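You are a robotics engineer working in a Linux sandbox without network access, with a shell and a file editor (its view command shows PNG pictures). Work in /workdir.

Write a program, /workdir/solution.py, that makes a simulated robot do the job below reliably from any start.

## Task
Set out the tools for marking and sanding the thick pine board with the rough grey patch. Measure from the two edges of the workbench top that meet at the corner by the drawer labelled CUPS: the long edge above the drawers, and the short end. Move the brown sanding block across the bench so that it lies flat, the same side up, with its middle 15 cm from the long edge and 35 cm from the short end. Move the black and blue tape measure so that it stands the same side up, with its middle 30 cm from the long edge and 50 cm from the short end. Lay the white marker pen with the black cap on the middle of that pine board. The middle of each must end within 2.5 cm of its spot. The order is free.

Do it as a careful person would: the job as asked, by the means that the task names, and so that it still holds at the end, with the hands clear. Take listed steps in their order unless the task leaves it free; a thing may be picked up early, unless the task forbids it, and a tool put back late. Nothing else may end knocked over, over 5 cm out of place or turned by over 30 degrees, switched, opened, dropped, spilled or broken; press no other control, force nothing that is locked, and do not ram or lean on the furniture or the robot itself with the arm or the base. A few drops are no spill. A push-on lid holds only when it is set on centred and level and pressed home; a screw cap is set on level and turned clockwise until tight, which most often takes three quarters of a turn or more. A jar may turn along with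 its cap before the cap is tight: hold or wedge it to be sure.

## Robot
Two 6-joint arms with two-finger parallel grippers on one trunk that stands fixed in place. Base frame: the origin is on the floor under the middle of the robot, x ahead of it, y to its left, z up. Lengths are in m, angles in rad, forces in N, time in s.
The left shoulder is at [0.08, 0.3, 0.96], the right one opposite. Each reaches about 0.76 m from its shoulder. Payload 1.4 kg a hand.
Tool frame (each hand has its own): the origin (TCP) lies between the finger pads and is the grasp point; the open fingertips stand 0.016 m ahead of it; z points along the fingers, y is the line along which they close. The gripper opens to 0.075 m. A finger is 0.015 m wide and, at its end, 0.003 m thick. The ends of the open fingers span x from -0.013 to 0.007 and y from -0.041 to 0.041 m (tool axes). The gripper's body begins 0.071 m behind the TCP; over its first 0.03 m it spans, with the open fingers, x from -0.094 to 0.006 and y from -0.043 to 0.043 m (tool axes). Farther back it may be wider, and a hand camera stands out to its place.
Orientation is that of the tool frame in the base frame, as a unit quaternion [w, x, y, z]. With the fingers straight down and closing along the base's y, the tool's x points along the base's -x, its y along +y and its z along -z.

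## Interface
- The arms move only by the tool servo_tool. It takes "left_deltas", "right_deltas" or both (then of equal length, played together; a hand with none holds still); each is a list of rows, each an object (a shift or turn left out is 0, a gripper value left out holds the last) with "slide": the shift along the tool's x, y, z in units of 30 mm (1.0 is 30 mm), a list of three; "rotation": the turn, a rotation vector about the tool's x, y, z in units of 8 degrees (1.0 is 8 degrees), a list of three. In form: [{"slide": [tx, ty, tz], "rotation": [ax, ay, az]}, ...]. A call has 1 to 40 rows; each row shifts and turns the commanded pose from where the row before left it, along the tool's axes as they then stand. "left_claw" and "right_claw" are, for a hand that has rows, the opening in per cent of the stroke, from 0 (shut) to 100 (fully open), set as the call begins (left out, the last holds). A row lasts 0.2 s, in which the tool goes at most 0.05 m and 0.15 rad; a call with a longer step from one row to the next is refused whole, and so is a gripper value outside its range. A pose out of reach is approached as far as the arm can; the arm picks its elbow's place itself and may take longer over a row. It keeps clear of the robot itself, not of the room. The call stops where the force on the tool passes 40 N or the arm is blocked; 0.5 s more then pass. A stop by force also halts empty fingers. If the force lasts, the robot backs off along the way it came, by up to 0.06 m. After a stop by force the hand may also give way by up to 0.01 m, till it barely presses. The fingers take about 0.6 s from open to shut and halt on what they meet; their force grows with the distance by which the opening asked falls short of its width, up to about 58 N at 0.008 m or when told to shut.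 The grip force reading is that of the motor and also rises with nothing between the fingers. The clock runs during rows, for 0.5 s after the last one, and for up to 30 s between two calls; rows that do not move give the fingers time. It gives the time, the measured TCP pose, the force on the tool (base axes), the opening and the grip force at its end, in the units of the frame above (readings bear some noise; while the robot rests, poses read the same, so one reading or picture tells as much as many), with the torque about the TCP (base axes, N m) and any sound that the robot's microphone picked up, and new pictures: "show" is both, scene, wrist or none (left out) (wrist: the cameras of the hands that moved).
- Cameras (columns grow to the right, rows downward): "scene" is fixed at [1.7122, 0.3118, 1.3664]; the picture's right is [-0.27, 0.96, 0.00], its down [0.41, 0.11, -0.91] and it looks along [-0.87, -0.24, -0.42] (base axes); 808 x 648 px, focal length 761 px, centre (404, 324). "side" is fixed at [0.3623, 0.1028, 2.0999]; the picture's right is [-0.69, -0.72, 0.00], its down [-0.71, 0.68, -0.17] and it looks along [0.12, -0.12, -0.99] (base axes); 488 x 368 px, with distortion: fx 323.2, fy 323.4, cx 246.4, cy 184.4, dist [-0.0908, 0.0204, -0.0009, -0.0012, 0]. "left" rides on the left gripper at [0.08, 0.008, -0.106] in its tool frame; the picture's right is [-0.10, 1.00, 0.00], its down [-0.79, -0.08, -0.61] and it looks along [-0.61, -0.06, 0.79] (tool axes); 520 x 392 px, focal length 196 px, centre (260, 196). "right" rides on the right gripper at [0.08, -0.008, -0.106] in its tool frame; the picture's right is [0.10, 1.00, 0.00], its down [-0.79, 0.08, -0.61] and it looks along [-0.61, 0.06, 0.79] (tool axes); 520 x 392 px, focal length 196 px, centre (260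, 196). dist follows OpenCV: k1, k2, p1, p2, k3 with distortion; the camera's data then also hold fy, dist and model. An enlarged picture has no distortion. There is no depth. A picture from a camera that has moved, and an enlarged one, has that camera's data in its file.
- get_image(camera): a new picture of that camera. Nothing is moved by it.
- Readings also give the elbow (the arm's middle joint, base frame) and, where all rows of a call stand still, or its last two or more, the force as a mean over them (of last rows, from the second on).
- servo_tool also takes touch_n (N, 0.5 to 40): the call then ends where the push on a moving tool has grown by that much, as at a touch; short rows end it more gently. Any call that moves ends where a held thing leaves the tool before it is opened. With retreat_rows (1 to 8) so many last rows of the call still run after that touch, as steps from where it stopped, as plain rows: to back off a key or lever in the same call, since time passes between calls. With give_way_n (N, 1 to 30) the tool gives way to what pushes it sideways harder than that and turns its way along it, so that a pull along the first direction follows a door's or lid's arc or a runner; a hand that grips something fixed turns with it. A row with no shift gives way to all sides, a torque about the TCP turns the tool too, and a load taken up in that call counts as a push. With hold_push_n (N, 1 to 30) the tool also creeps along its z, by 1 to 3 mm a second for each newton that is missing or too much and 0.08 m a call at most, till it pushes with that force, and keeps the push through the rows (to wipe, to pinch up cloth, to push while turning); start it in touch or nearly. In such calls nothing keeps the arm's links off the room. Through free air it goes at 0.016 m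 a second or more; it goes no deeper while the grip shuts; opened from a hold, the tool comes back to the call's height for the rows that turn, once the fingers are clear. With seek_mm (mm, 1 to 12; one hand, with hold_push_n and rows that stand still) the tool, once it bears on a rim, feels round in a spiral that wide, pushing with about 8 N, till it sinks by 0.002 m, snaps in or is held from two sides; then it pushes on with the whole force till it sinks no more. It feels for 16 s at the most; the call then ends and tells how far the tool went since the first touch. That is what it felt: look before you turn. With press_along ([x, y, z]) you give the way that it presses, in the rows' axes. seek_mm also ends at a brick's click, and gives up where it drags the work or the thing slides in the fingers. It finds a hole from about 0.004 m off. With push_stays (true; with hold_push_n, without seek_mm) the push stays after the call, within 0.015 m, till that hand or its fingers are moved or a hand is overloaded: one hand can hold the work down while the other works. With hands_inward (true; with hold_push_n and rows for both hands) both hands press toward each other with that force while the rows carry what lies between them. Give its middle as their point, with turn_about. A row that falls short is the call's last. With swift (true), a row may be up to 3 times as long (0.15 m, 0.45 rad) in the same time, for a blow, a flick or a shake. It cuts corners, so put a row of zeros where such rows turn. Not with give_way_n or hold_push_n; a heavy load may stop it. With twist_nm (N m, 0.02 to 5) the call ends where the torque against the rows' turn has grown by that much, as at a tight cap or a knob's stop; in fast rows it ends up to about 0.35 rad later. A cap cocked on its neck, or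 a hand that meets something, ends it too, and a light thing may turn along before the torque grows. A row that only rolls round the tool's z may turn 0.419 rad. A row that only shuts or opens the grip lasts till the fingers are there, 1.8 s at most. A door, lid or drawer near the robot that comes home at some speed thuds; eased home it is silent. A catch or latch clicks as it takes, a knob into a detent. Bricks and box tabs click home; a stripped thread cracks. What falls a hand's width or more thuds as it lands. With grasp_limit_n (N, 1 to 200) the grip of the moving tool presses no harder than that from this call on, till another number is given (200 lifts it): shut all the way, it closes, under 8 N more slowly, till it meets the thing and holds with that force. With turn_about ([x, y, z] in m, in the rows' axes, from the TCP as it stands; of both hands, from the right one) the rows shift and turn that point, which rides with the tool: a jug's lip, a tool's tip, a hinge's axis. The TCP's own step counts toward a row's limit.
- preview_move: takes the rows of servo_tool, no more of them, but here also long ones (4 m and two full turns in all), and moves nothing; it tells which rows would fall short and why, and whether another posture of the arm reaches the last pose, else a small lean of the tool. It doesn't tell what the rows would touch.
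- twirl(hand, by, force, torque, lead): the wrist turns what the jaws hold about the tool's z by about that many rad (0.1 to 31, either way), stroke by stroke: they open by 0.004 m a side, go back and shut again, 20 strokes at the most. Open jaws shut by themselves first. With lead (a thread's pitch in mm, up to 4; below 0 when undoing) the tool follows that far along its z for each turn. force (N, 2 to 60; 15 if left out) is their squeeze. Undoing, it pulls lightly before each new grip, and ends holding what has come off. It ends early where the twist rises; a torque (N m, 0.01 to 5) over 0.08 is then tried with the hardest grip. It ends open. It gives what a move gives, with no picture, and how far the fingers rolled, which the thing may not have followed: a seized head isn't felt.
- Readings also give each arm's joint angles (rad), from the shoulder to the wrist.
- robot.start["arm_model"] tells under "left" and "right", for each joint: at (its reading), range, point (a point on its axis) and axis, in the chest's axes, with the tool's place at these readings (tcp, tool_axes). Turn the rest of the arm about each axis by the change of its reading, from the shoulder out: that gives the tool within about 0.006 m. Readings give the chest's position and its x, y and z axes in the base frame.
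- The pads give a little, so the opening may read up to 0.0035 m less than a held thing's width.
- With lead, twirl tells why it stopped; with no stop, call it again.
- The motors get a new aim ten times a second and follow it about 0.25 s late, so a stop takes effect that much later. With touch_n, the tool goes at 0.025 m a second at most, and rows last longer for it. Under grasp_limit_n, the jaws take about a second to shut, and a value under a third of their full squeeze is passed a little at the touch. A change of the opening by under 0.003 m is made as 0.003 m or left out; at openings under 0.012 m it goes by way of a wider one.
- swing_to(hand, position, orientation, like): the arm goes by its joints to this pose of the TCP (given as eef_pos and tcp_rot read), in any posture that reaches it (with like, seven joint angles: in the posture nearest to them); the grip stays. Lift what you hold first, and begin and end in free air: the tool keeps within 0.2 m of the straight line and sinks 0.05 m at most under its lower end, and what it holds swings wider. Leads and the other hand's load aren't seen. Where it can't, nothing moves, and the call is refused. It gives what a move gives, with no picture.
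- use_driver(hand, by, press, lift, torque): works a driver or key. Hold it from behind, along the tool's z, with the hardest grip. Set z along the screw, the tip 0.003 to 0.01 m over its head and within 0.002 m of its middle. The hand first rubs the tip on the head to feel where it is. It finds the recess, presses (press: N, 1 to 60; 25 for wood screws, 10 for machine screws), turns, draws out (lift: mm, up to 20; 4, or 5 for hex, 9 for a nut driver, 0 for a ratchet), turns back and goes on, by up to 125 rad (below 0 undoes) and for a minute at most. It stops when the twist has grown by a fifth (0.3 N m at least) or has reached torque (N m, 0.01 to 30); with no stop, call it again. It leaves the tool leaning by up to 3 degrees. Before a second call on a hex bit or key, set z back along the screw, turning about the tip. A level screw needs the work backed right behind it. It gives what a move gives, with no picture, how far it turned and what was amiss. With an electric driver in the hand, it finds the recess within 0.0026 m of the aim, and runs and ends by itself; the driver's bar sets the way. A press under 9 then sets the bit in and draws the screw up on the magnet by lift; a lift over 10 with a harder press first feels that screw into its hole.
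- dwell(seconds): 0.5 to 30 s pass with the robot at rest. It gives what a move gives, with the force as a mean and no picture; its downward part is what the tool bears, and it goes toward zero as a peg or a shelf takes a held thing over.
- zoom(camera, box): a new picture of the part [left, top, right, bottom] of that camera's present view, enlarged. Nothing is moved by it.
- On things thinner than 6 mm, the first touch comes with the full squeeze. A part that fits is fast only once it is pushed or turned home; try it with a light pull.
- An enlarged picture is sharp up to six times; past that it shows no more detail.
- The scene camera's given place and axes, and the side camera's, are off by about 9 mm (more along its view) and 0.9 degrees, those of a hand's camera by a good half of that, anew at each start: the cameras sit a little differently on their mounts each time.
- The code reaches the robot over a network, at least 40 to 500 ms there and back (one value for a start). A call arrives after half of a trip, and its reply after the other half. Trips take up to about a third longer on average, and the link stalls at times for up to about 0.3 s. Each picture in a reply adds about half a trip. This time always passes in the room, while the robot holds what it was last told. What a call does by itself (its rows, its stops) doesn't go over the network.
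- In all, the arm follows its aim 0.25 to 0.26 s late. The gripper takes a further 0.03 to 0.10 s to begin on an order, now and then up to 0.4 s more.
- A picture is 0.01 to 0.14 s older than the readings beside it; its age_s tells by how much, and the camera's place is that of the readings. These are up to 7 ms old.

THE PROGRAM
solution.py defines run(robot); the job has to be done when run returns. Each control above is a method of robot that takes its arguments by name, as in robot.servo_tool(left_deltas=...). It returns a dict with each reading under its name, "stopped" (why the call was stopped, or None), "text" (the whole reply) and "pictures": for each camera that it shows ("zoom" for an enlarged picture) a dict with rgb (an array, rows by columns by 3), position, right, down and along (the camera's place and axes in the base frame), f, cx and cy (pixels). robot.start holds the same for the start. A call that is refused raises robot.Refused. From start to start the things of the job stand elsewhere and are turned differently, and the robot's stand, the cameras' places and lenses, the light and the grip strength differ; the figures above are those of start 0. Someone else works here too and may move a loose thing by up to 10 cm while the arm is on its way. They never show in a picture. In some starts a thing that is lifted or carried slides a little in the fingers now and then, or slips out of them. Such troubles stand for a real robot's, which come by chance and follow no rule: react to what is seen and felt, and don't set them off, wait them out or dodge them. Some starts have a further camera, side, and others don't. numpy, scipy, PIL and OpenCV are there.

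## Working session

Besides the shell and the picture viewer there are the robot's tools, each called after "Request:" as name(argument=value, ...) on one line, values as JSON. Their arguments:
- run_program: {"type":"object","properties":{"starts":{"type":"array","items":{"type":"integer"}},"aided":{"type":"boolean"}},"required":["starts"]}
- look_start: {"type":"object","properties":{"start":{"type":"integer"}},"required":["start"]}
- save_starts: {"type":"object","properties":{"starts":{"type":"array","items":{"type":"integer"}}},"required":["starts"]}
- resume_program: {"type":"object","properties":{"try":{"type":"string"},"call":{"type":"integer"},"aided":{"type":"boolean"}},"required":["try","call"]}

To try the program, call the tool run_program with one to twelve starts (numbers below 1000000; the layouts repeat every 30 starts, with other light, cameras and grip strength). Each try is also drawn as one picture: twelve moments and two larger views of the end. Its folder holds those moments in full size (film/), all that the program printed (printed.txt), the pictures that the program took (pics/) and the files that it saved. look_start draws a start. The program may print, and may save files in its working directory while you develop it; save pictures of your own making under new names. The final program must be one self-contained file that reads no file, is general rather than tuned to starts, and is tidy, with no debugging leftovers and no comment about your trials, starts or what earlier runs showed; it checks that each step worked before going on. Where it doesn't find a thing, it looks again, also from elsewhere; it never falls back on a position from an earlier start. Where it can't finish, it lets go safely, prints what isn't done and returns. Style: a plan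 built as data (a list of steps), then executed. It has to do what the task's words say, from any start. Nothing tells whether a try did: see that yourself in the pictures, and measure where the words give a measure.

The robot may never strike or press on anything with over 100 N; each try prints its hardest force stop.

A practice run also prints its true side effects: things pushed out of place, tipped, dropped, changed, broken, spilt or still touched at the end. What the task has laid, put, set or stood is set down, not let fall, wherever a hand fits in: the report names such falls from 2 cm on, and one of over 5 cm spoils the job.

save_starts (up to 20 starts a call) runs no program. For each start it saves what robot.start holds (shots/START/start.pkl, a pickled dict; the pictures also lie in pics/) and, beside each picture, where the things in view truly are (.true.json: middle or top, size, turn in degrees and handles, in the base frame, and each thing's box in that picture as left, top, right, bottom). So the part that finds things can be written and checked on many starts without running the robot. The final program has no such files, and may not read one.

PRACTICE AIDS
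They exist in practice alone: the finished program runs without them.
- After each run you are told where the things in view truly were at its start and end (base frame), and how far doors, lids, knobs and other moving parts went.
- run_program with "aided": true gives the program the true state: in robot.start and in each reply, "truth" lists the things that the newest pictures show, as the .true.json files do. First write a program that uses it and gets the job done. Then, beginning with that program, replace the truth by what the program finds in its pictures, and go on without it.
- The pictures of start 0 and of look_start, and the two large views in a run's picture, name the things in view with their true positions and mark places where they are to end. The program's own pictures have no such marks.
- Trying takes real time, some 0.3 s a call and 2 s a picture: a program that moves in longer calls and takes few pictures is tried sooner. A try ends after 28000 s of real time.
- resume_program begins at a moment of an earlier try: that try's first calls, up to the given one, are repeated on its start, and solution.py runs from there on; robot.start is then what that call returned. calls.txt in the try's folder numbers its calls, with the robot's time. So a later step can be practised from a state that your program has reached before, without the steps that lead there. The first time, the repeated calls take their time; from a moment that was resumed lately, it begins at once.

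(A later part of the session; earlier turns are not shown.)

```bash
cd /workdir; cat dev/src/20_cal.py dev/src/30_arm.py
```

```text
# ----------------------------------------------------------------------------------------------
# Pictures and calibration. Everything is reckoned in the bench frame: its origin is one of the
# dog holes in the top, x runs away from the long edge, y toward the CUPS end and z up.
# ----------------------------------------------------------------------------------------------
BENCH_HEIGHT = 0.9
HOLE_PITCH = 0.1524
OPEN_FINGERTIPS = np.array([[0.003, -0.039, 0.015], [0.003, 0.039, 0.015]])


@dataclass(eq=False)
class Shot:
    """A picture with its lens and the camera's pose in the bench frame."""
    camera: str
    rgb: np.ndarray
    f: float
    centre: np.ndarray
    joints: np.ndarray = None
    opening: float = STROKE
    place: np.ndarray = None
    axes: np.ndarray = None
    hidden: np.ndarray = None

    def pixels(self, points):
        return self.project((points - self.place) @ self.axes)

    def project(self, local):
        return local[..., :2] / np.maximum(local[..., 2:], 1e-3) * self.f + self.centre

    def rays(self, pixels):
        flat = (pixels - self.centre) / self.f
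        return np.concatenate([flat, np.ones(flat.shape[:-1] + (1,))], -1)

    def sample(self, image, points):
        """An image's values at a table of points, and whether each is in view."""
        pixels = np.clip(self.pixels(points), -9, 9999).astype(np.float32)
        seen = cv2.remap(np.uint8(~self.hidden), pixels, None, cv2.INTER_NEAREST) > 0
        return cv2.remap(image, pixels, None, cv2.INTER_LINEAR, borderMode=cv2.BORDER_REPLICATE), seen

    def on_bench(self, pixels):
        return meet_bench(self.place, self.rays(pixels) @ self.axes.T)


def meet_bench(place, rays):
    return (place - rays * place[..., 2:] / np.minimum(rays[..., 2:], -1e-3))[..., :2]


def find_holes(shot):
    """Pixels of the dark spots of a dog hole's size that wood surrounds on all sides."""
    cell = 0.0025
    reach = min(4.5 * shot.place[2], 0.8) if shot.camera in HANDS else 0.7
    middle = shot.place[:2] if shot.camera in HANDS else shot.on_bench(shot.centre)
    offsets = np.arange(-reach, reach, cell)
    points = np.stack(np.meshgrid(middle[0] + offsets, middle[1] + offsets, [0.0], indexing="ij"), -1)[:, :, 0]
    top, seen = shot.sample(cv2.GaussianBlur(shot.rgb, (0, 0), 0.6).astype(np.float32), points)
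    away = np.linalg.norm(points - shot.place, axis=-1)
    seen &= (shot.place[2] > 0.2 * away) & (away**2 < 0.012 * shot.f * shot.place[2])
    top = cv2.GaussianBlur(top * seen[..., None], (0, 0), 0.003 / cell)
    red = top[..., 0] + 3
    angles = np.arange(12) * np.pi / 6
    shifts = np.round(0.02 / cell * np.c_[np.cos(angles), np.sin(angles)]).astype(int)
    rim = np.array([np.roll(red, shift, (0, 1)) for shift in shifts])
    rim_blue = np.mean([np.roll(top[..., 2], shift, (0, 1)) for shift in shifts], 0)
    core = cv2.GaussianBlur(red, (0, 0), 0.003 / cell)
    hole = (core < 0.84 * rim.min(0)) & (rim.min(0) > 0.72 * rim.mean(0)) & (rim_blue < 0.9 * rim.mean(0))
    hole &= (core == cv2.erode(core, np.ones((7, 7)))) & (top[..., 2] > 0.5 * top[..., 0])
    holes = []
    for i, j in np.argwhere(hole[8:-8, 8:-8]) + 8:
        window = np.s_[i - 7:i + 8, j - 7:j + 8]
        depth = rim[:, i, j].mean() - core[i, j]
        weight = np.clip((rim[:, i, j].mean() - red[window]) / depth - 0.35, 0, 0.35)
        holes.append(np.tensordot(weight, points[window], 2) / weight.sum())
    return shot.pixels(np.reshape(holes, (-1, 3)))


class Calibration:
    """A Kalman filter over the robot's stand and the errors of its joints and camera mounts.

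    It is fed with the dog holes and the fingers that the pictures show, and tells where a tool
    or a camera truly is in the bench frame.
    """

    def __init__(self, start):
        degree = np.pi / 180
        priors = {"stand": ([0, 0, -BENCH_HEIGHT, 0], [0.03, 0.03, 0.004, 3 * degree])}
        self.mounts = {}
        for camera, picture in start["pictures"].items():
            place = np.array(picture["position"], float)
            axes = np.array([picture["right"], picture["down"], picture["along"]]).T
            axes = Rotation.from_matrix(axes).as_matrix()
            if camera in HANDS:
                tcp, tool = forward(read_joints(start, camera))
                place, axes = tool.T @ (place - ARM_BASE[camera] - tcp), tool.T @ axes
                priors[camera, "mount"] = np.zeros(6), [0.005] * 3 + [0.5 * degree] * 3
                priors[camera, "base"] = np.zeros(5), [0.015, 0.008, 0.008, 0.4 * degree, 0.7 * degree]
                priors[camera, "zero"] = np.zeros(6), np.array([0.8, 1, 1.5, 3, 3, 3]) * degree
                priors[camera, "sag"] = (np.array([0, 0.4, 0.7, 0.5, 0.3, 0]) * degree,
                                         np.array([0.01, 0.5, 0.9, 0.8, 0.6, 0.01]) * degree)
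                priors[camera, "play"] = np.zeros(6), np.array([0.12, 0.12, 0.12, 0.25, 0.25, 0.25]) * degree
            else:
                priors[camera, "mount"] = np.zeros(6), [0.012] * 3 + [0.8 * degree] * 3
            self.mounts[camera] = place, axes
        ends = np.cumsum([len(mean) for mean, _ in priors.values()])
        self.at = {key: slice(end - len(priors[key][0]), end) for key, end in zip(priors, ends)}
        self.state = np.concatenate([mean for mean, _ in priors.values()])
        self.prior_spread = np.concatenate([spread for _, spread in priors.values()])
        self.covariance = np.diag(self.prior_spread**2)
        self.last_joints = {}
        self.anchored = False
        self.random = np.random.default_rng(0)

    def _stand(self, state):
        stand = state[..., self.at["stand"]]
        return stand[..., :3], turn(2, stand[..., 3])

    def _base(self, hand, state):
        place, axes = self._stand(state)
        error = state[..., self.at[hand, "base"]]
        return (place + apply(axes, ARM_BASE[hand] + error[..., :3]),
                axes @ turn(0, error[..., 3]) @ turn(1, error[..., 4]))

    def _joint_error(self, hand, q, state):
        zero, play, sag = (state[..., self.at[hand, part]] for part in ("zero", "play", "sag"))
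        return zero + play + sag * gravity_load(q)

    def _mount(self, camera, state):
        error = state[..., self.at[camera, "mount"]]
        place, axes = self.mounts[camera]
        return place + error[..., :3], small_turn(error[..., 3:]) @ axes

    def base(self, hand):
        return self._base(hand, self.state)[0]

    def mount(self, camera):
        return self._mount(camera, self.state)

    def tool(self, hand, q, state=None):
        """The true pose of the tool at joint readings q."""
        state = self.state if state is None else state
        base, base_axes = self._base(hand, state)
        place, axes = forward(q + self._joint_error(hand, q, state))
        return base + apply(base_axes, place), base_axes @ axes

    def joints(self, hand, place, axes):
        """The joint readings that give a true pose, and the reach (m) left in hand there."""
        base, base_axes = self._base(hand, self.state)
        true, stretch = inverse((place - base) @ base_axes, base_axes.T @ axes)
        q = true - self._joint_error(hand, true, self.state)
        bend = np.maximum(q[..., 2] - FOREARM_BEND, 0)
        stretch = np.minimum(stretch, (UPPER_ARM + FOREARM) * (1 - np.cos(bend / 2)))
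        swing = np.minimum(q - JOINT_MIN, JOINT_MAX - q).min(-1)
        return q, np.minimum(stretch, 0.12 * swing)

    def camera(self, shot, state=None):
        state = self.state if state is None else state
        carrier = self.tool(shot.camera, shot.joints, state) if shot.camera in HANDS else self._stand(state)
        place, axes = self._mount(shot.camera, state)
        return carrier[0] + apply(carrier[1], place), carrier[1] @ axes

    def _update(self, predict, seen, noise, guess):
        """Iterated, outlier-proof update. Gives the state, its covariance, the misfits and a cost."""
        state, step = guess, 1e-5
        for _ in range(5):
            trials = predict(np.vstack([state, state + step * np.eye(len(state))]))
            slope = (trials[1:] - trials[0]).reshape(len(state), -1).T / step
            misfit = seen - trials[0]
            spread = np.repeat(noise**2 + np.sum(misfit**2, -1) / 8, 2)
            total = slope @ self.covariance @ slope.T + np.diag(spread)
            gain = np.linalg.solve(total, slope @ self.covariance).T
            state = self.state + gain @ (misfit.ravel() + slope @ (state - self.state))
        change = state - self.state
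        return (state, self.covariance - gain @ total @ gain.T,
                np.linalg.norm(seen - predict(state[None])[0], axis=-1),
                change @ np.linalg.solve(self.covariance, change))

    def _loosen(self, hand, q):
        """What is known of the play in the joints fades as the arm moves on."""
        keep = np.exp(-np.linalg.norm(q - self.last_joints.get(hand, q)) / 0.6)
        self.last_joints[hand] = q
        play = self.at[hand, "play"]
        self.state[play] *= keep
        self.covariance[play] *= keep
        self.covariance[:, play] *= keep
        self.covariance[play, play] += np.diag((1 - keep**2) * self.prior_spread[play]**2)

    def _hidden(self, shot):
        """The pixels in which a hand's camera sees its own gripper."""
        place, axes = self.mount(shot.camera)
        mask = np.zeros(shot.rgb.shape[:2], np.uint8)
        for part in hand_parts(shot.opening) if shot.camera in HANDS else ():
            cv2.fillConvexPoly(mask, cv2.convexHull(np.int32(shot.project((part - place) @ axes).round())), 1)
        return cv2.dilate(mask, np.ones((5, 5))) > 0

    def register(self, shot):
        """Learn from the holes in a picture and set its pose. Gives the number of holes that fit."""
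        if shot.camera in HANDS:
            self._loosen(shot.camera, shot.joints)
        shot.hidden = self._hidden(shot)
        shot.place, shot.axes = self.camera(shot)
        holes = find_holes(shot)
        if len(holes) < (2 if self.anchored else 6):
            return 0
        draws = self.random.normal(size=(3000, len(self.state))) @ np.linalg.cholesky(self.covariance).T
        trials = self.state + np.vstack([0 * draws[0], draws])

        def spots(states):
            place, axes = self.camera(shot, states)
            return meet_bench(place[..., None, :], shot.rays(holes) @ transposed(axes))

        found = spots(trials)
        if not self.anchored:
            phase = np.angle(np.exp(2j * np.pi * found / HOLE_PITCH).sum(1)) * HOLE_PITCH / (2 * np.pi)
            trials[:, :2] -= phase
            found -= phase[:, None]
        scores = np.exp(-np.sum(wrap(found, HOLE_PITCH)**2, -1) / (2 * 0.015**2)).sum(1)
        results = []
        for guess in trials[np.argsort(-scores)[:4]]:
            if not self.anchored:
                self.state[:2] = guess[:2]
            for tolerance in (0.03, 0.012):
                found = spots(guess)
                near = np.linalg.norm(wrap(found, HOLE_PITCH), axis=-1) < tolerance
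                if near.sum() < 2:
                    break
                grid = np.c_[np.round(found[near] / HOLE_PITCH) * HOLE_PITCH, np.zeros(near.sum())]

                def predict(states):
                    place, axes = self.camera(shot, states)
                    return shot.project((grid - place[:, None]) @ axes)

                guess, covariance, misfit, cost = self._update(predict, holes[near], 0.6, guess)
            else:
                fitting = int(np.sum(misfit < 2.0))
                results.append((6 * fitting - cost, fitting, guess, covariance))
        merit, fitting, state, covariance = max(results, key=lambda result: result[0], default=(0, 0, 0, 0))
        if merit <= 0 or fitting < max(2 if self.anchored else 6, len(holes) / 3):
            return 0
        self.state, self.covariance, self.anchored = state, covariance, True
        shot.place, shot.axes = self.camera(shot)
        return fitting

    def register_fingers(self, shots):
        """Learn a hand camera's mount from its open fingertips, which stay dark against the wood."""
        shot = shots[0]

        def predict(states):
            place, axes = self._mount(shot.camera, states)
            return shot.project((OPEN_FINGERTIPS - place[:, None]) @ axes)

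        colours = np.array([cv2.GaussianBlur(shot.rgb, (0, 0), 0.7) for shot in shots], float)
        warmth = (colours[..., 0] - colours[..., 2]).max(0)
        expected = predict(self.state[None])[0]
        column, row = expected.mean(0).astype(int)
        wood = np.median(warmth[row - 25:row + 25, column - 35:column + 35])
        parts = ndimage.label(warmth < 0.4 * wood)[0]
        gripper = np.argwhere(parts == parts[-40, column])[:, ::-1]
        tips = []
        for tip in expected:
            near = gripper[np.linalg.norm(gripper - tip, axis=1) < 25]
            if not len(near) or not parts[-40, column]:
                return False
            top = near[:, 1].min()
            tips.append([near[near[:, 1] <= top + 1, 0].mean(), top - 0.5])
        state, covariance, misfit, cost = self._update(predict, np.array(tips), 1.0, self.state)
        if misfit.max() > 3.0 or cost > 25:
            return False
        self.state, self.covariance = state, covariance
        return True


# ----------------------------------------------------------------------------------------------
# Driving an arm.
# ----------------------------------------------------------------------------------------------
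ROW_SHIFT, ROW_TURN, ROWS_A_CALL = 0.03, np.radians(8), 40
HELD_UP = 0.019  # an empty hand that trails its command by more than this has met something
# Postures of the left arm, in degrees: swivel, shoulder, elbow, the fingers' lean, yaw and roll.
PARKED = (35, 0, 80, 15, 0, 0)
VIEWS = ((-10, 29, 34, 35, -35, 100), (-35, 26, 52, 20, -30, 90),
         (-20, 26, 52, 20, 30, -90), (-30, 11, 46, 42, 30, -110))
OTHER_VIEWS = ((5, 20, 42, 35, -35, 100), (-25, 12, 48, 35, -30, 105),
               (-5, 18, 50, 28, 30, -100), (-42, 26, 40, 30, 30, -95))


def posture(hand, swivel, shoulder, elbow, lean, yaw, roll):
    side = SIDE[hand]
    return np.radians([side * swivel, shoulder, elbow, 180 - lean - shoulder - elbow, side * yaw, side * roll])


class Arm:
    """One arm with its gripper and camera, driven by where its tool truly is."""

    def __init__(self, robot, hand, calibration):
        self.robot, self.hand, self.calibration = robot, hand, calibration
        self.reply = robot.start
        self.aim = forward(self.joints)

    @property
    def joints(self):
        return read_joints(self.reply, self.hand)

    @property
    def pose(self):
        return self.calibration.tool(self.hand, self.joints)

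    @property
    def opening(self):
        return self.reply[self.hand + "_opening"]

    @property
    def trail(self):
        """How far the soft joints leave the tool behind its command."""
        return self.aim[0] - forward(self.joints)[0]

    def follow(self, places, axes, rest=1, **options):
        """Play commanded poses, one a row. Tells whether the arm got through them."""
        places, axes = np.vstack([self.aim[0], places]), np.concatenate([self.aim[1][None], axes])
        back = transposed(axes[:-1])
        slides = apply(back, np.diff(places, axis=0)) / ROW_SHIFT
        turns = Rotation.from_matrix(back @ axes[1:]).as_rotvec() / ROW_TURN
        rows = [{"slide": s.tolist(), "rotation": t.tolist()} for s, t in zip(slides, turns)]
        rows += [{"slide": [0, 0, 0]}] * rest
        for first in range(0, len(rows), ROWS_A_CALL):
            batch = {self.hand + "_deltas": rows[first:first + ROWS_A_CALL]}
            self.reply = self.robot.servo_tool(**batch, **options)
            if self.reply["stopped"] or "out of reach" in self.reply["text"]:
                self.aim = forward(self.joints)
                return False
        self.aim = places[-1], axes[-1]
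        return True

    def swing(self, q):
        """Go by the joints to the readings q."""
        start = inverse(*self.aim)[0]
        places, axes = forward(np.linspace(start, q, 60))
        shift = np.linalg.norm(np.diff(places, axis=0), axis=-1).max() / 0.035
        spin = Rotation.from_matrix(transposed(axes[:-1]) @ axes[1:]).magnitude().max() / 0.12
        return self.follow(*forward(np.linspace(start, q, int(59 * max(shift, spin)) + 2)[1:]), rest=2)

    def command(self, place, axes, trail):
        """The command, kept within the arm's range, that brings the tool to a true pose."""
        place, axes = forward(self.calibration.joints(self.hand, place, axes)[0])
        q = inverse(place + trail, axes)[0]
        return forward(np.clip(q, JOINT_MIN + 0.005, JOINT_MAX - 0.005))

    def trace(self, places, axes, step=0.01, trail=0.0):
        """Go through true poses, `step` metres a row at most."""
        stops = [self.aim, *zip(*self.command(places, axes, trail))]
        legs = [straight(a, b, step / 4, 0.015) for a, b in zip(stops, stops[1:])]
        places, axes = (np.concatenate([leg[part][1:] for leg in legs]) for part in (0, 1))
        return self.follow(places[::-4][::-1], axes[::-4][::-1])

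    def slide(self, place, axes, step=0.01, trail=None):
        return self.trace(place[None], axes[None], step, self.trail if trail is None else trail)

    def settle(self, place, axes, within=0.004):
        """Go straight to a true pose, and make up for what the joints fall short. Tells whether it was free to."""
        trail = self.trail
        for _ in range(3):
            if np.linalg.norm(self.pose[0] - place) > within:
                if not self.slide(place, axes, trail=trail) or np.linalg.norm(self.trail) > HELD_UP:
                    return False
                trail = (trail + self.trail) / 2
        return True

    def touch_down(self, place, axes, bearing=None):
        """Lower the tool to about a true pose, until it sinks no farther.

        The command is then left `bearing` above the tool, so that a load is handed over; or, with
        none given, where the tool barely presses.
        """
        self.slide(place + 0.008 * UP, axes)
        trail, depth = self.trail, 0.002
        self.slide(place - depth * UP, axes, 0.005, trail)
        for _ in range(7):
            height, depth = self.pose[0][2], depth + 0.004
            self.slide(place - depth * UP, axes, 0.005, trail)
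            if height - self.pose[0][2] < 0.0012 and height < place[2] + depth:
                break
        if bearing is not None:
            trail = np.r_[self.trail[:2], bearing]
        self.slide(np.r_[place[:2], self.pose[0][2]], axes, 0.005, trail)

    def grip(self, opening, **options):
        options[self.hand + "_claw"] = float(np.clip(100 * opening / STROKE, 0, 100))
        return self.follow(self.aim[0][None], self.aim[1][None], rest=6, **options)

    def shoot(self):
        picture = self.robot.get_image(camera=self.hand)["pictures"][self.hand]
        centre = np.array([picture["cx"], picture["cy"]]) - 0.5
        return Shot(self.hand, picture["rgb"], picture["f"], centre, self.joints, self.opening)
```

```bash
cd /workdir; cat dev/src/40_see.py
```

```text
# ----------------------------------------------------------------------------------------------
# Seeing the bench and what is on it.
# ----------------------------------------------------------------------------------------------
# The log odds of each look in a pixel: a constant, and a weight for each of the pixel's traits.
LOOKS = {"marked wood": (0.0, 0.0, 0, 0, 0.0),
         "smooth wood": (5.3, -4.1, -11, 66, -7.3),
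         "cork": (-1.0, 14.1, 1, 265, -0.1),
         "pine": (-2.1, 9.5, 5, -83, -1.3),
         "white": (-10.1, 2.7, -27, -110, 0.3),
         "dark": (-9.8, -12.9, -45, -35, 1.5)}
TOP = ((0.0, -2.0), (0.8, 0.0))           # the part of the bench top that is looked at, from the corner
WORK_AREA = ((-0.03, 0.58), (-1.2, 0.0))  # from the corner; the arms reach no farther
LEAST_MATCH, LEAST_FIT = 0.3, 0.3


@dataclass
class Terrain:
    """The height of whatever stands on the bench, on a grid."""
    origin: np.ndarray
    heights: np.ndarray
    cell = 0.005

    @classmethod
    def flat(cls, corner):
        return cls(corner + [-0.3, -1.5], np.zeros((230, 350), np.float32))

    def cells(self, points):
        index = np.rint((points[..., :2] - self.origin) / self.cell).astype(int)
        return tuple(np.clip(index[..., axis], 0, self.heights.shape[axis] - 1) for axis in (0, 1))

    def gap(self, points):
        """How far the lowest of each set of points stands above the terrain."""
        return (points[..., 2] - self.heights[self.cells(points)]).min(-1)

    def with_things(self, things, margin):
        heights = self.heights.copy()
        for kind, pose in things.items():
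            cells = self.cells(posed(pose, kind.footprint(self.cell / 2)))
            heights[cells] = np.maximum(heights[cells], pose[2] + kind.size[2])
        disc = cv2.getStructuringElement(cv2.MORPH_ELLIPSE, (2 * round(margin / self.cell) + 1,) * 2)
        return Terrain(self.origin, cv2.dilate(heights, disc))


def grid(xs, ys, z=0.0):
    return np.stack(np.meshgrid(xs, ys, [z], indexing="ij"), -1)[:, :, 0]


def sharpness(shot, points):
    """How finely a picture resolves the bench at some points."""
    return shot.place[2] / np.sum((points - shot.place)**2, -1)


def outline(shot, points):
    """The pixels that a convex body covers."""
    mask = np.zeros(shot.hidden.shape, np.uint8)
    local = (points - shot.place) @ shot.axes
    if local[:, 2].min() > 0.02:
        cv2.fillConvexPoly(mask, cv2.convexHull(np.int32(16 * shot.project(local))), 1, shift=4)
    return mask


def cover(shot, things, grow=2):
    """The pixels that some things cover."""
    mask = np.zeros(shot.hidden.shape, np.uint8)
    for kind, pose in things.items():
        mask |= outline(shot, posed(pose, kind.box))
    return cv2.dilate(mask, np.ones((2 * grow + 1,) * 2)) > 0


def find_corner(shots):
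    """Where the long edge and the short end of the top meet, or None."""
    cell, middle = 0.002, np.mean([shot.place for shot in shots], 0)
    lines = middle[0] + np.arange(-0.4, 0.5, cell), middle[1] + np.arange(0.9, -0.6, -cell)
    points = grid(*lines)
    wood, weights, steps = 0.0, 1e-9, [0.0, 0.0]
    for shot in shots:
        colour = np.log(shot.rgb.astype(np.float32) + 6)
        warm = colour[..., 0] - colour[..., 2]
        warm, seen = shot.sample(np.clip(2.5 * (warm - np.percentile(warm, 90)) + 1.6, 0, 1), points)
        weight = seen * np.minimum(sharpness(shot, points), 4)
        wood, weights = wood + weight * warm, weights + weight
        warm[~seen] = np.nan
        for axis in (0, 1):
            steps[axis] += (weight * np.nan_to_num(np.roll(warm, -2, axis) - np.roll(warm, 2, axis))).sum(1 - axis)
    corner = []
    for axis, line in enumerate(lines):
        share = wood.sum(1 - axis) / weights.sum(1 - axis)
        rough = np.cumsum(share - 0.45 * np.percentile(share, 80)).argmin()
        step = ndimage.gaussian_filter1d(steps[axis], 1)
        edge = np.where(np.abs(np.arange(len(line)) - rough) < 0.05 / cell, step, 0).argmax()
        if not 10 < edge < len(line) - 10 or step[edge] < 0.15 * weights.sum(1 - axis)[edge]:
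            return None
        corner.append(np.average(line[edge - 2:edge + 3], weights=np.maximum(step[edge - 2:edge + 3], 0)))
    return np.array(corner)


def spread_out(image, sigma):
    height, width = image.shape[:2]
    small = cv2.resize(image, (width // 8, height // 8), interpolation=cv2.INTER_AREA)
    return cv2.resize(cv2.GaussianBlur(small, (0, 0), sigma / 8), (width, height))


def traits_of(shot, bench):
    """Each pixel's brightness, saturation, redness and grain beside the bare wood around it."""
    red, green, blue = cv2.split(np.log(cv2.GaussianBlur(shot.rgb.astype(np.float32), (0, 0), 0.7) + 6))
    light = (red + green + blue) / 3
    grain = cv2.GaussianBlur(np.abs(light - cv2.GaussianBlur(light, (0, 0), 1.5)), (0, 0), 1.0)
    traits = np.dstack([light, (red - blue) / 2, cv2.GaussianBlur(red - 1.3 * green + 0.3 * blue, (0, 0), 1.3),
                        np.log(cv2.medianBlur(grain, 5) + 0.004)])
    wood = bench & (traits[..., 1] > 0.2)
    if wood.sum() < 500:
        return None
    traits -= np.median(traits[wood], 0)
    plain = np.float32(wood & (np.abs(traits[..., 1]) < 0.08) & (traits[..., 3] < 0.6))
    return traits - spread_out(traits * plain[..., None], 30) / (spread_out(plain, 30)[..., None] + 0.02)


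class View:
    """A registered shot, with the chance of each look in each pixel that shows the bench."""

    def __init__(self, shot, corner, things):
        self.shot = shot
        rows, columns = shot.hidden.shape
        spots = shot.on_bench(grid(np.arange(rows), np.arange(columns))[..., 1::-1]) - corner
        self.on_bench = np.all((spots > TOP[0]) & (spots < TOP[1]), -1) & ~shot.hidden
        traits = traits_of(shot, self.on_bench & ~cover(shot, things))
        if traits is None:
            traits, self.on_bench = np.zeros((rows, columns, 4), np.float32), np.zeros_like(self.on_bench)
        self.traits=traits
        weights = np.float32(list(LOOKS.values()))
        odds = traits @ weights[:, 1:].T + weights[:, 0]
        odds = np.exp(odds - odds.max(-1, keepdims=True))
        self.chance = dict(zip(LOOKS, cv2.split(odds * (self.on_bench / odds.sum(-1))[..., None])))
        self.bare = self.chance["marked wood"] + self.chance["smooth wood"]
        self.blue = np.float32(traits[..., 1] < -0.45) * self.on_bench

    def likeness(self, kind):
        """From 1 where a pixel looks like a thing to -1 where it shows what the thing would lie on."""
        ground = self.bare + self.chance["pine"] if kind != BOARD else self.bare
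        return sum(self.chance[look] for look, _ in kind.parts) - ground


def search(kind, views, corner, floor):
    """The poses in the work area at which the views together look most like a thing, with their match."""
    cell = floor.cell
    points = grid(*(corner[axis] + np.arange(*WORK_AREA[axis], cell) for axis in (0, 1)))
    points[..., 2] = floor.heights[floor.cells(points)] + kind.seen_at
    maps, weights = {look: 0.0 for look, _ in kind.parts}, 0.02
    for view in views:
        weight = view.shot.sample(np.float32(view.on_bench), points)[0] * sharpness(view.shot, points)**2
        weight *= view.shot.sample(view.bare, points)[1]
        weights = weights + weight
        for look in maps:
            maps[look] = maps[look] + weight * view.shot.sample(view.chance[look], points)[0]
    maps = {look: np.float32(total / weights) for look, total in maps.items()}
    half = int((np.hypot(*kind.size[:2]) / 2 + 0.03) / cell)
    offsets = grid(*[np.arange(-half, half + 1) * cell] * 2)

    def within(local, body, margin):
        low, high = body.min(0)[:2] - margin, body.max(0)[:2] + margin
        return np.prod(np.clip(np.minimum(local - low, high - local) / cell + 0.5, 0, 1), -1)

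    def mean(image, mask):
        return cv2.filter2D(image, -1, np.float32(mask / mask.sum()), borderType=cv2.BORDER_CONSTANT)

    yaws = np.radians(np.arange(0, 180 * len(kind.parts), 10))
    scores = []
    for yaw in yaws:
        local = (offsets @ turn(2, yaw))[..., :2]
        ring = within(local, kind.box, 0.028) - within(local, kind.box, 0.01)
        inside = np.prod([np.abs(mean(maps[look], within(local, body, 0))) for look, body in kind.parts], 0)
        scores.append(inside**(1 / len(kind.parts)) - 1.5 * mean(sum(maps.values()), ring))
    turned, match = np.argmax(scores, 0), np.max(scores, 0)
    global DEBUG; DEBUG=match,points
    peaks = np.argwhere((match == ndimage.maximum_filter(match, 2 * half)) & (match > LEAST_MATCH))
    found = [(np.r_[points[i, j] - kind.seen_at * UP, yaws[turned[i, j]]], match[i, j]) for i, j in peaks]
    return sorted(found, key=lambda candidate: -candidate[1])[:3]


def refine(kind, pose, views, others, trust=0.0):
    """Shift a pose until the thing's outlines fit the views. Gives it and how well it fits, up to 1.

    With `trust`, the pose is drawn toward where it began.
    """
    shots, likeness, usable, shape = [], [], [], kind.shape
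    for view in views:
        mask = view.on_bench & ~cover(view.shot, {k: p for k, p in others.items() if k != BOARD})
        if np.any(mask & cover(view.shot, {kind: pose})):
            shots.append(view.shot)
            likeness.append(view.likeness(kind) * mask)
            usable.append(np.float32(mask))

    def covered(images, trial):
        masks = [outline(shot, posed(trial, shape)) for shot in shots]
        return sum(cv2.mean(image, mask)[0] * cv2.countNonZero(mask) for image, mask in zip(images, masks))

    area = covered(usable, pose)
    if area < 100:
        return pose, 0.0

    def shifted(shift):
        return pose + np.r_[turn(2, pose[3])[:2, :2] @ shift[:2], 0, 2 * shift[2] / kind.size[0]]

    def merit(shift):
        return covered(likeness, shifted(shift)) / area - trust * np.sum((shift / [0.01, 0.015, 0.003])**2)

    moves = np.array([[1, 0, 0], [0, 1, 0], [0, 0, 1], [0, 1, 1], [0, 1, -1]])
    shift = np.zeros(3)
    best = merit(shift)
    for step in np.repeat([0.004, 0.002, 0.001, 0.0005], [5, 2, 2, 1]):
        for move in np.vstack([moves, -moves]) * step:
            trial = merit(shift + move)
            if trial > best:
                best, shift = trial, shift + move
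    pose = shifted(shift)
    return pose, covered(likeness, pose) / max(covered(usable, pose), area / 2)


def find_clutter(views, corner, things):
    """The other things on the bench: whatever stands where no view looks through to bare wood."""
    terrain = Terrain.flat(corner)
    points = grid(*(start + terrain.cell * np.arange(count)
                    for start, count in zip(terrain.origin, terrain.heights.shape)))
    standing = np.all((points[..., :2] - corner > TOP[0]) & (points[..., :2] - corner < TOP[1]), -1)
    standing &= terrain.with_things(things, terrain.cell).heights == 0
    evidence = [np.float32((view.on_bench & ~cover(view.shot, things)) * np.where(view.bare > 0.7, -3, 1))
                for view in views]
    levels, storey = [], 0.01
    for height in np.arange(1, 19) * storey:
        votes = sum(np.prod(view.shot.sample(image, points + height * UP), 0) for view, image in zip(views, evidence))
        standing = ndimage.binary_opening(standing & (votes > (-0.5 if levels else 1.5)), np.ones((4, 4)))
        levels.append(standing)
    levels = np.array(levels)
    labels, count = ndimage.label(levels[0])
    for label in range(1, count + 1):
        # Above a thing's top its shadows in the views taper off; they are cut off there.
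        columns = levels[:, labels == label]
        upright = np.sum(columns.mean(1) > 0.8)
        terrain.heights[labels == label] = storey * (columns[:upright].sum(0) + 0.5)
    return terrain


def blueness(kind, pose, views):
    """The share of a thing's pixels that are blue."""
    return np.concatenate([view.blue[cover(view.shot, {kind: pose}, 0) & view.on_bench] for view in views]).mean()


class Bench:
    """What is known of the bench: its corner, the things of the job and the clutter."""

    def __init__(self, calibration):
        self.calibration = calibration
        self.fingers_seen = set()
        self.corner, self.things = None, {}
        self.clutter = Terrain.flat(np.array([0.0, 0.8]))

    def survey(self, shots):
        """Find everything anew in pictures from several places. Tells whether all of it was found."""
        for hand in set(HANDS) - self.fingers_seen:
            if self.calibration.register_fingers([shot for shot in shots if shot.camera == hand]):
                self.fingers_seen.add(hand)
        registered = [shot for shot in shots if self.calibration.register(shot)]
        registered += [shot for shot in shots if shot not in registered and self.calibration.register(shot)]
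        corner = find_corner(registered) if len(registered) >= 3 else None
        self.things = {}
        if corner is None:
            return False
        self.corner = corner
        views = [View(shot, corner, {}) for shot in registered]
        for kind in (BOARD, *MOVED):
            self.find(kind, views)
        self.clutter = find_clutter(views, corner, self.things)
        return all(kind in self.things for kind in (BOARD, *MOVED))

    def find(self, kind, views):
        floor = Terrain.flat(self.corner).with_things({k: p for k, p in self.things.items() if k == BOARD}, 0.0)
        best = 0.0
        others = dict(self.things)
        for guess, match in search(kind, views, self.corner, floor):
            pose, fit = refine(kind, guess, views, others)
            if fit > LEAST_FIT and match * fit > best and (kind != TAPE or blueness(kind, pose, views) > 0.03):
                self.things[kind], best = pose, match * fit

    def check(self, kind, shot):
        """A thing's pose, bettered by a close look; or None if it is not where it is thought to be.

        The look is slanting and tells little of the distance, so small changes in that are ignored.
        """
        self.calibration.register(shot)
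        expected = self.things[kind]
        others = {k: p for k, p in self.things.items() if k != kind}
        pose, fit = refine(kind, expected, [View(shot, self.corner, self.things)], others, trust=0.01)
        sight = (expected - np.r_[shot.place, 0]) * [1, 1, 0, 0]
        sight /= np.linalg.norm(sight)
        farther = (pose - expected) @ sight
        pose = pose - np.clip(farther, -0.008, 0.008) * sight
        if fit < LEAST_FIT or np.linalg.norm((pose - expected)[:2]) > 0.014:
            return None
        return pose
```

```bash
cd /workdir; cat dev/src/50_plan.py
```

```text
# ----------------------------------------------------------------------------------------------
# Planning: which hand takes which thing how, along which route, and in which order.
# ----------------------------------------------------------------------------------------------
READY = 0.085   # the hand comes in and backs out this far along its fingers
LIFT = 0.016    # a carried thing keeps this far above what it passes
LEAST_REACH, EASY_REACH = 0.005, 0.025
MARGINS = (0.01, 0.005, 0.0)  # room to leave beside other things; less only where nothing else goes
EASY_COST = 4.0  # a single move that costs more is weighed against two moves


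@dataclass
class Grasp:
    """The pose of a tool in the frame of the thing that it takes: one, or many in arrays."""
    hand: str
    place: np.ndarray
    axes: np.ndarray

    def __getitem__(self, index):
        return Grasp(self.hand, self.place[index], self.axes[index])

    def on(self, pose, back=0.0):
        spin = turn(2, pose[..., 3])
        axes = spin @ self.axes
        return pose[..., :3] + apply(spin, self.place) - back * axes[..., 2], axes


@dataclass
class Move:
    """One hand takes a thing at `start` with `grasp`, and brings it to `end`, held as `hold`."""
    kind: Kind
    grasp: Grasp
    hold: Grasp
    start: np.ndarray
    end: np.ndarray
    route: np.ndarray
    cost: float
    dragged: bool = False


def lowest_tip(axes):
    """The lowest corner of the shut fingertips, from the TCP."""
    corners = box_corners((-0.012, -0.003, 0.016), (0.006, 0.003, 0.016)) @ transposed(axes)
    return corners[np.arange(len(axes)), corners[..., 2].argmin(-1)]


def pinches(kind, hand):
    """The ways to take a thing across its width, the holds to set it down with, and their costs."""
    lean, tilt, offset, height = np.array(list(itertools.product(
        np.radians(np.arange(0, 64, 3)), np.radians(kind.tilts), kind.grip_offsets, kind.tip_heights))).T
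    grasp, hold = (Grasp(hand, np.c_[-offset, 0 * offset, height - lowest_tip(axes)[:, 2]], axes)
                   for axes in (tool_axes(0.0, lean), tool_axes(0.0, lean + tilt)))
    costs = (1.5 * (offset / (0.35 * kind.size[0]))**2 + 100 * (height - kind.tip_heights[0])
             + 0.3 * lean**2 + 15 * tilt)
    return grasp, hold, costs


def presses(kind, hand):
    """The ways to lay shut fingertips on top of a thing, with the camera off to one side."""
    heading, lean, roll, offset = np.array(list(itertools.product(
        np.radians(np.arange(-40, 41, 10)), np.radians(np.arange(40, 69, 4)),
        np.radians([-90, -75, -60, 60, 75, 90]), kind.size[0] * np.array([0.15, 0.3])))).T
    axes = tool_axes(heading, lean, roll)
    place = np.c_[-offset, 0 * offset, 0 * offset + kind.size[2]] - lowest_tip(axes)
    return Grasp(hand, place, axes), lean**2 + heading**2 + 20 * offset


def total_cost(moves):
    return sum(move.cost + 2.0 for move in moves) if moves is not None else np.inf


class Planner:
    """Plans moves around the clutter, and steers clear of the grasps that have failed."""

    def __init__(self, calibration, bench, failed, margin=MARGINS[0]):
        self.calibration, self.clutter, self.corner = calibration, bench.clutter, bench.corner
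        self.failed, self.margin = failed, margin

    def hand(self, hand, opening):
        return hand_points(opening, self.calibration.mount(hand))

    def reach(self, hand, place, axes):
        return self.calibration.joints(hand, place, axes)[1]

    def strain(self, grasps, poses, terrain, opening=STROKE):
        """The cost of each grasp at each pose: endless where it is out of reach or meets something."""
        place, axes = grasps.on(poses[:, None])
        stops = place, place + LIFT * UP, place - READY * axes[..., 2]
        reach = np.min([self.reach(grasps.hand, stop, axes) for stop in stops], 0)
        good = reach > LEAST_REACH
        place, axes = place[good], axes[good]
        hand = self.hand(grasps.hand, opening)
        body = hand[:, 2] < -0.02
        points = place[:, None] + hand @ transposed(axes)
        sweep = [points - back * axes[:, None, :, 2] for back in np.linspace(0, READY, 4)]
        gap = np.min([terrain.gap(points[:, body]) for points in sweep], 0)
        tips = np.min([terrain.gap(points[:, ~body]) for points in sweep], 0)
        room = np.linalg.norm((sweep[-1] - self.calibration.base(grasps.hand))[..., :2], axis=-1).min(-1)
        costs = 4 * np.maximum(1 - reach[good] / EASY_REACH, 0)**2 + 3 * np.maximum(1 - gap / 0.02, 0)**2
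        for failed_hand, failed_place, failed_axes in self.failed:
            apart = np.linalg.norm(place - failed_place, axis=-1) / 0.03
            apart += np.linalg.norm(axes - failed_axes, axis=(1, 2)) / 0.3
            costs += (failed_hand == grasps.hand) * 2 * np.maximum(1 - apart, 0)
        strain = np.full(reach.shape, np.inf)
        strain[good] = np.where((gap > 0.003) & (tips > -0.001) & (room > 0.1), costs, np.inf)
        return strain

    def route(self, kind, hold, start, end, terrain):
        """The lowest and shortest carry between two poses, and its cost."""
        way = np.r_[end[:3] - start[:3], wrap(end[3] - start[3])]
        share = np.linspace(0, 1, 25)[:, None]
        points = np.vstack([kind.footprint(0.015), hold.place + self.hand(hold.hand, kind.size[1]) @ hold.axes.T])
        points = points[points[:, 2] < 0.1]
        least = max(start[2], end[2])
        aside = np.arange(-3, 4) * 0.035
        for bends in (np.zeros((1, 4)), np.array(list(itertools.product(aside, aside, [0], way[3] * np.r_[-1:2] / 4)))):
            routes = start + share * way + 4 * share * (1 - share) * bends[:, None]
            routes[..., 2] = 0
            floor = np.maximum(-terrain.gap(posed(routes, points)).min(-1), least)
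            routes[..., 2] = floor[:, None] + LIFT
            reach = self.reach(hold.hand, *hold.on(routes)).min(-1)
            costs = (100 * (floor - least) + 8 * np.linalg.norm(bends[:, :2], axis=1)
                     + 4 * np.maximum(1 - reach / (2 * LEAST_REACH), 0)**2)
            over_edge = routes[..., 0].min(-1) < min(start[0] - 0.005, self.corner[0] + 0.05)
            costs[(reach < LEAST_REACH) | over_edge] = np.inf
            if costs.min() < 0.2:
                break
        return routes[costs.argmin()], costs.min()

    def carry(self, kind, pose, ends, terrain):
        """The best move that lifts a thing and sets it down in one of several poses, or None."""
        twists = np.radians(np.tile(kind.twists, 2))
        starts = pose + np.outer(twists + np.repeat([0, np.pi], len(kind.twists)), [0, 0, 0, 1])
        turning = np.abs(wrap(ends[None, :, 3] - starts[:, None, 3]))
        options = []
        for hand in HANDS:
            grasps, holds, costs = pinches(kind, hand)
            taking = self.strain(grasps, starts, terrain) + 6 * np.abs(twists)[:, None] + costs
            usable = np.isfinite(taking).any(0)
            grasps, holds = grasps[usable], holds[usable]
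            costs = taking[:, None, usable] + self.strain(holds, ends, terrain) + 0.5 * turning[..., None]
            for start, end, index in zip(*np.unravel_index(np.argsort(costs, axis=None)[:8], costs.shape)):
                options.append(Move(kind, grasps[index], holds[index], starts[start], ends[end], None,
                                    costs[start, end, index]))
        best, least = None, np.inf
        for move in sorted(options, key=lambda option: option.cost):
            if move.cost < least - 0.5:
                route, cost = self.route(kind, move.hold, move.start, move.end, terrain)
                if move.cost + cost < least:
                    best, least = replace(move, route=route, cost=move.cost + cost), move.cost + cost
        return best

    def drag(self, kind, pose, spot, terrain):
        """The best move that draws a flat thing to a spot with the fingertips on its top, or None."""
        start = np.r_[pose[:3], wrap(pose[3], np.pi)]
        route = np.linspace(start, np.r_[spot, start[3]], 8)
        if terrain.gap(posed(route, kind.footprint())).min() < -0.001:
            return None
        moves = []
        for hand in HANDS:
            grasps, costs = presses(kind, hand)
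            costs = costs + self.strain(grasps, route[[0, -1]], terrain, 0.0).max(0) + EASY_COST
            grasp = grasps[costs.argmin()]
            moves.append(Move(kind, grasp, grasp, start, route[-1], route, costs.min(), dragged=True))
        return min((move for move in moves if np.isfinite(move.cost)), key=lambda move: move.cost, default=None)

    def poses_at(self, kind, spot, terrain):
        """The poses in which a thing has room at a spot."""
        poses = np.array([[*spot, yaw] for yaw in np.radians(np.arange(0, 360, 15))])
        return poses[terrain.gap(posed(poses, kind.footprint())) > -0.001]

    def aside(self, kind, pose, terrain):
        """Moves that bring a thing a little way toward the robot or to one side."""
        for distance, angle in itertools.product((0.07, 0.13), np.radians([180, 145, 215, 100, 260])):
            spot = np.r_[pose[:2] + distance * np.array([np.cos(angle), np.sin(angle)]), 0.0]
            if 0.08 < spot[0] - self.corner[0] < 0.42 and spot[1] < self.corner[1] - 0.08:
                move = self.carry(kind, pose, self.poses_at(kind, spot, terrain), terrain)
                if kind == BLOCK and abs(angle - np.pi) < 1 and (move is None or move.cost > EASY_COST):
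                    move = min(move, self.drag(kind, pose, spot, terrain), key=lambda m: total_cost(m and [m]))
                if move:
                    yield move

    def terrain_for(self, kind, things):
        others = {k: pose for k, pose in things.items() if k not in (kind, BOARD)}
        terrain = self.clutter.with_things(others, self.margin)
        return terrain.with_things({k: pose for k, pose in things.items() if k == BOARD}, 0.0)

    def transfer(self, kind, things, goal):
        """The one or two moves that bring a thing to its goal, or None."""
        terrain = self.terrain_for(kind, things)
        ends = self.poses_at(kind, goal, terrain)
        direct = self.carry(kind, things[kind], ends, terrain)
        options = [direct and [direct]]
        if len(ends) and (direct is None or direct.cost > EASY_COST):
            for first in self.aside(kind, things[kind], terrain):
                second = self.carry(kind, first.end, ends, terrain)
                options.append(second and [first, second])
        return min(options, key=total_cost)

    def in_best_order(self, things, goals):
        """The moves for as many goals as can be met, and the number of those that are left."""
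        best = [], len(goals)
        for kind in goals:
            moves = self.transfer(kind, things, goals[kind])
            if moves:
                rest = {other: goal for other, goal in goals.items() if other != kind}
                later, left = self.in_best_order({**things, kind: moves[-1].end}, rest)
                best = min(best, (moves + later, left), key=lambda plan: (plan[1], total_cost(plan[0])))
                if not left and total_cost(best[0]) < (2.0 + EASY_COST / 2) * len(goals):
                    break
        return best

    def moves(self, things, goals):
        """The moves for the goals; where things are in each other's way, one is first put aside."""
        moves, left = self.in_best_order(things, goals)
        if left and not moves:
            for kind in [kind for kind in MOVED if kind in things]:
                for first in self.aside(kind, things[kind], self.terrain_for(kind, things)):
                    later, still_left = self.in_best_order({**things, kind: first.end}, goals)
                    if still_left < left:
                        return [first] + later
        return moves

    def way(self, hand, start, end, things):
        """Joint angles by which to go from `start` to `end` with the hand clear of everything."""
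        terrain, hand_shape = self.clutter.with_things(things, 0.025), self.hand(hand, STROKE)

        def gaps(stops):
            q = np.vstack([np.linspace(a, b, 15) for a, b in zip(stops, stops[1:])])
            place, axes = self.calibration.tool(hand, q)
            return terrain.gap(place[:, None] + hand_shape @ transposed(axes))

        raised = np.array([0, -0.2, 0, 0, 0, 0])
        ways = [[start, *via, end] for via in ([], [(start + end) / 2 + raised], [start + raised, end + raised],
                                               [start + 2 * raised, end + 2 * raised])]
        enough = min(0.05, gaps(ways[0])[[0, -1]].min() - 0.005)
        return max(ways, key=lambda stops: min(gaps(stops).min(), enough))[1:]
```

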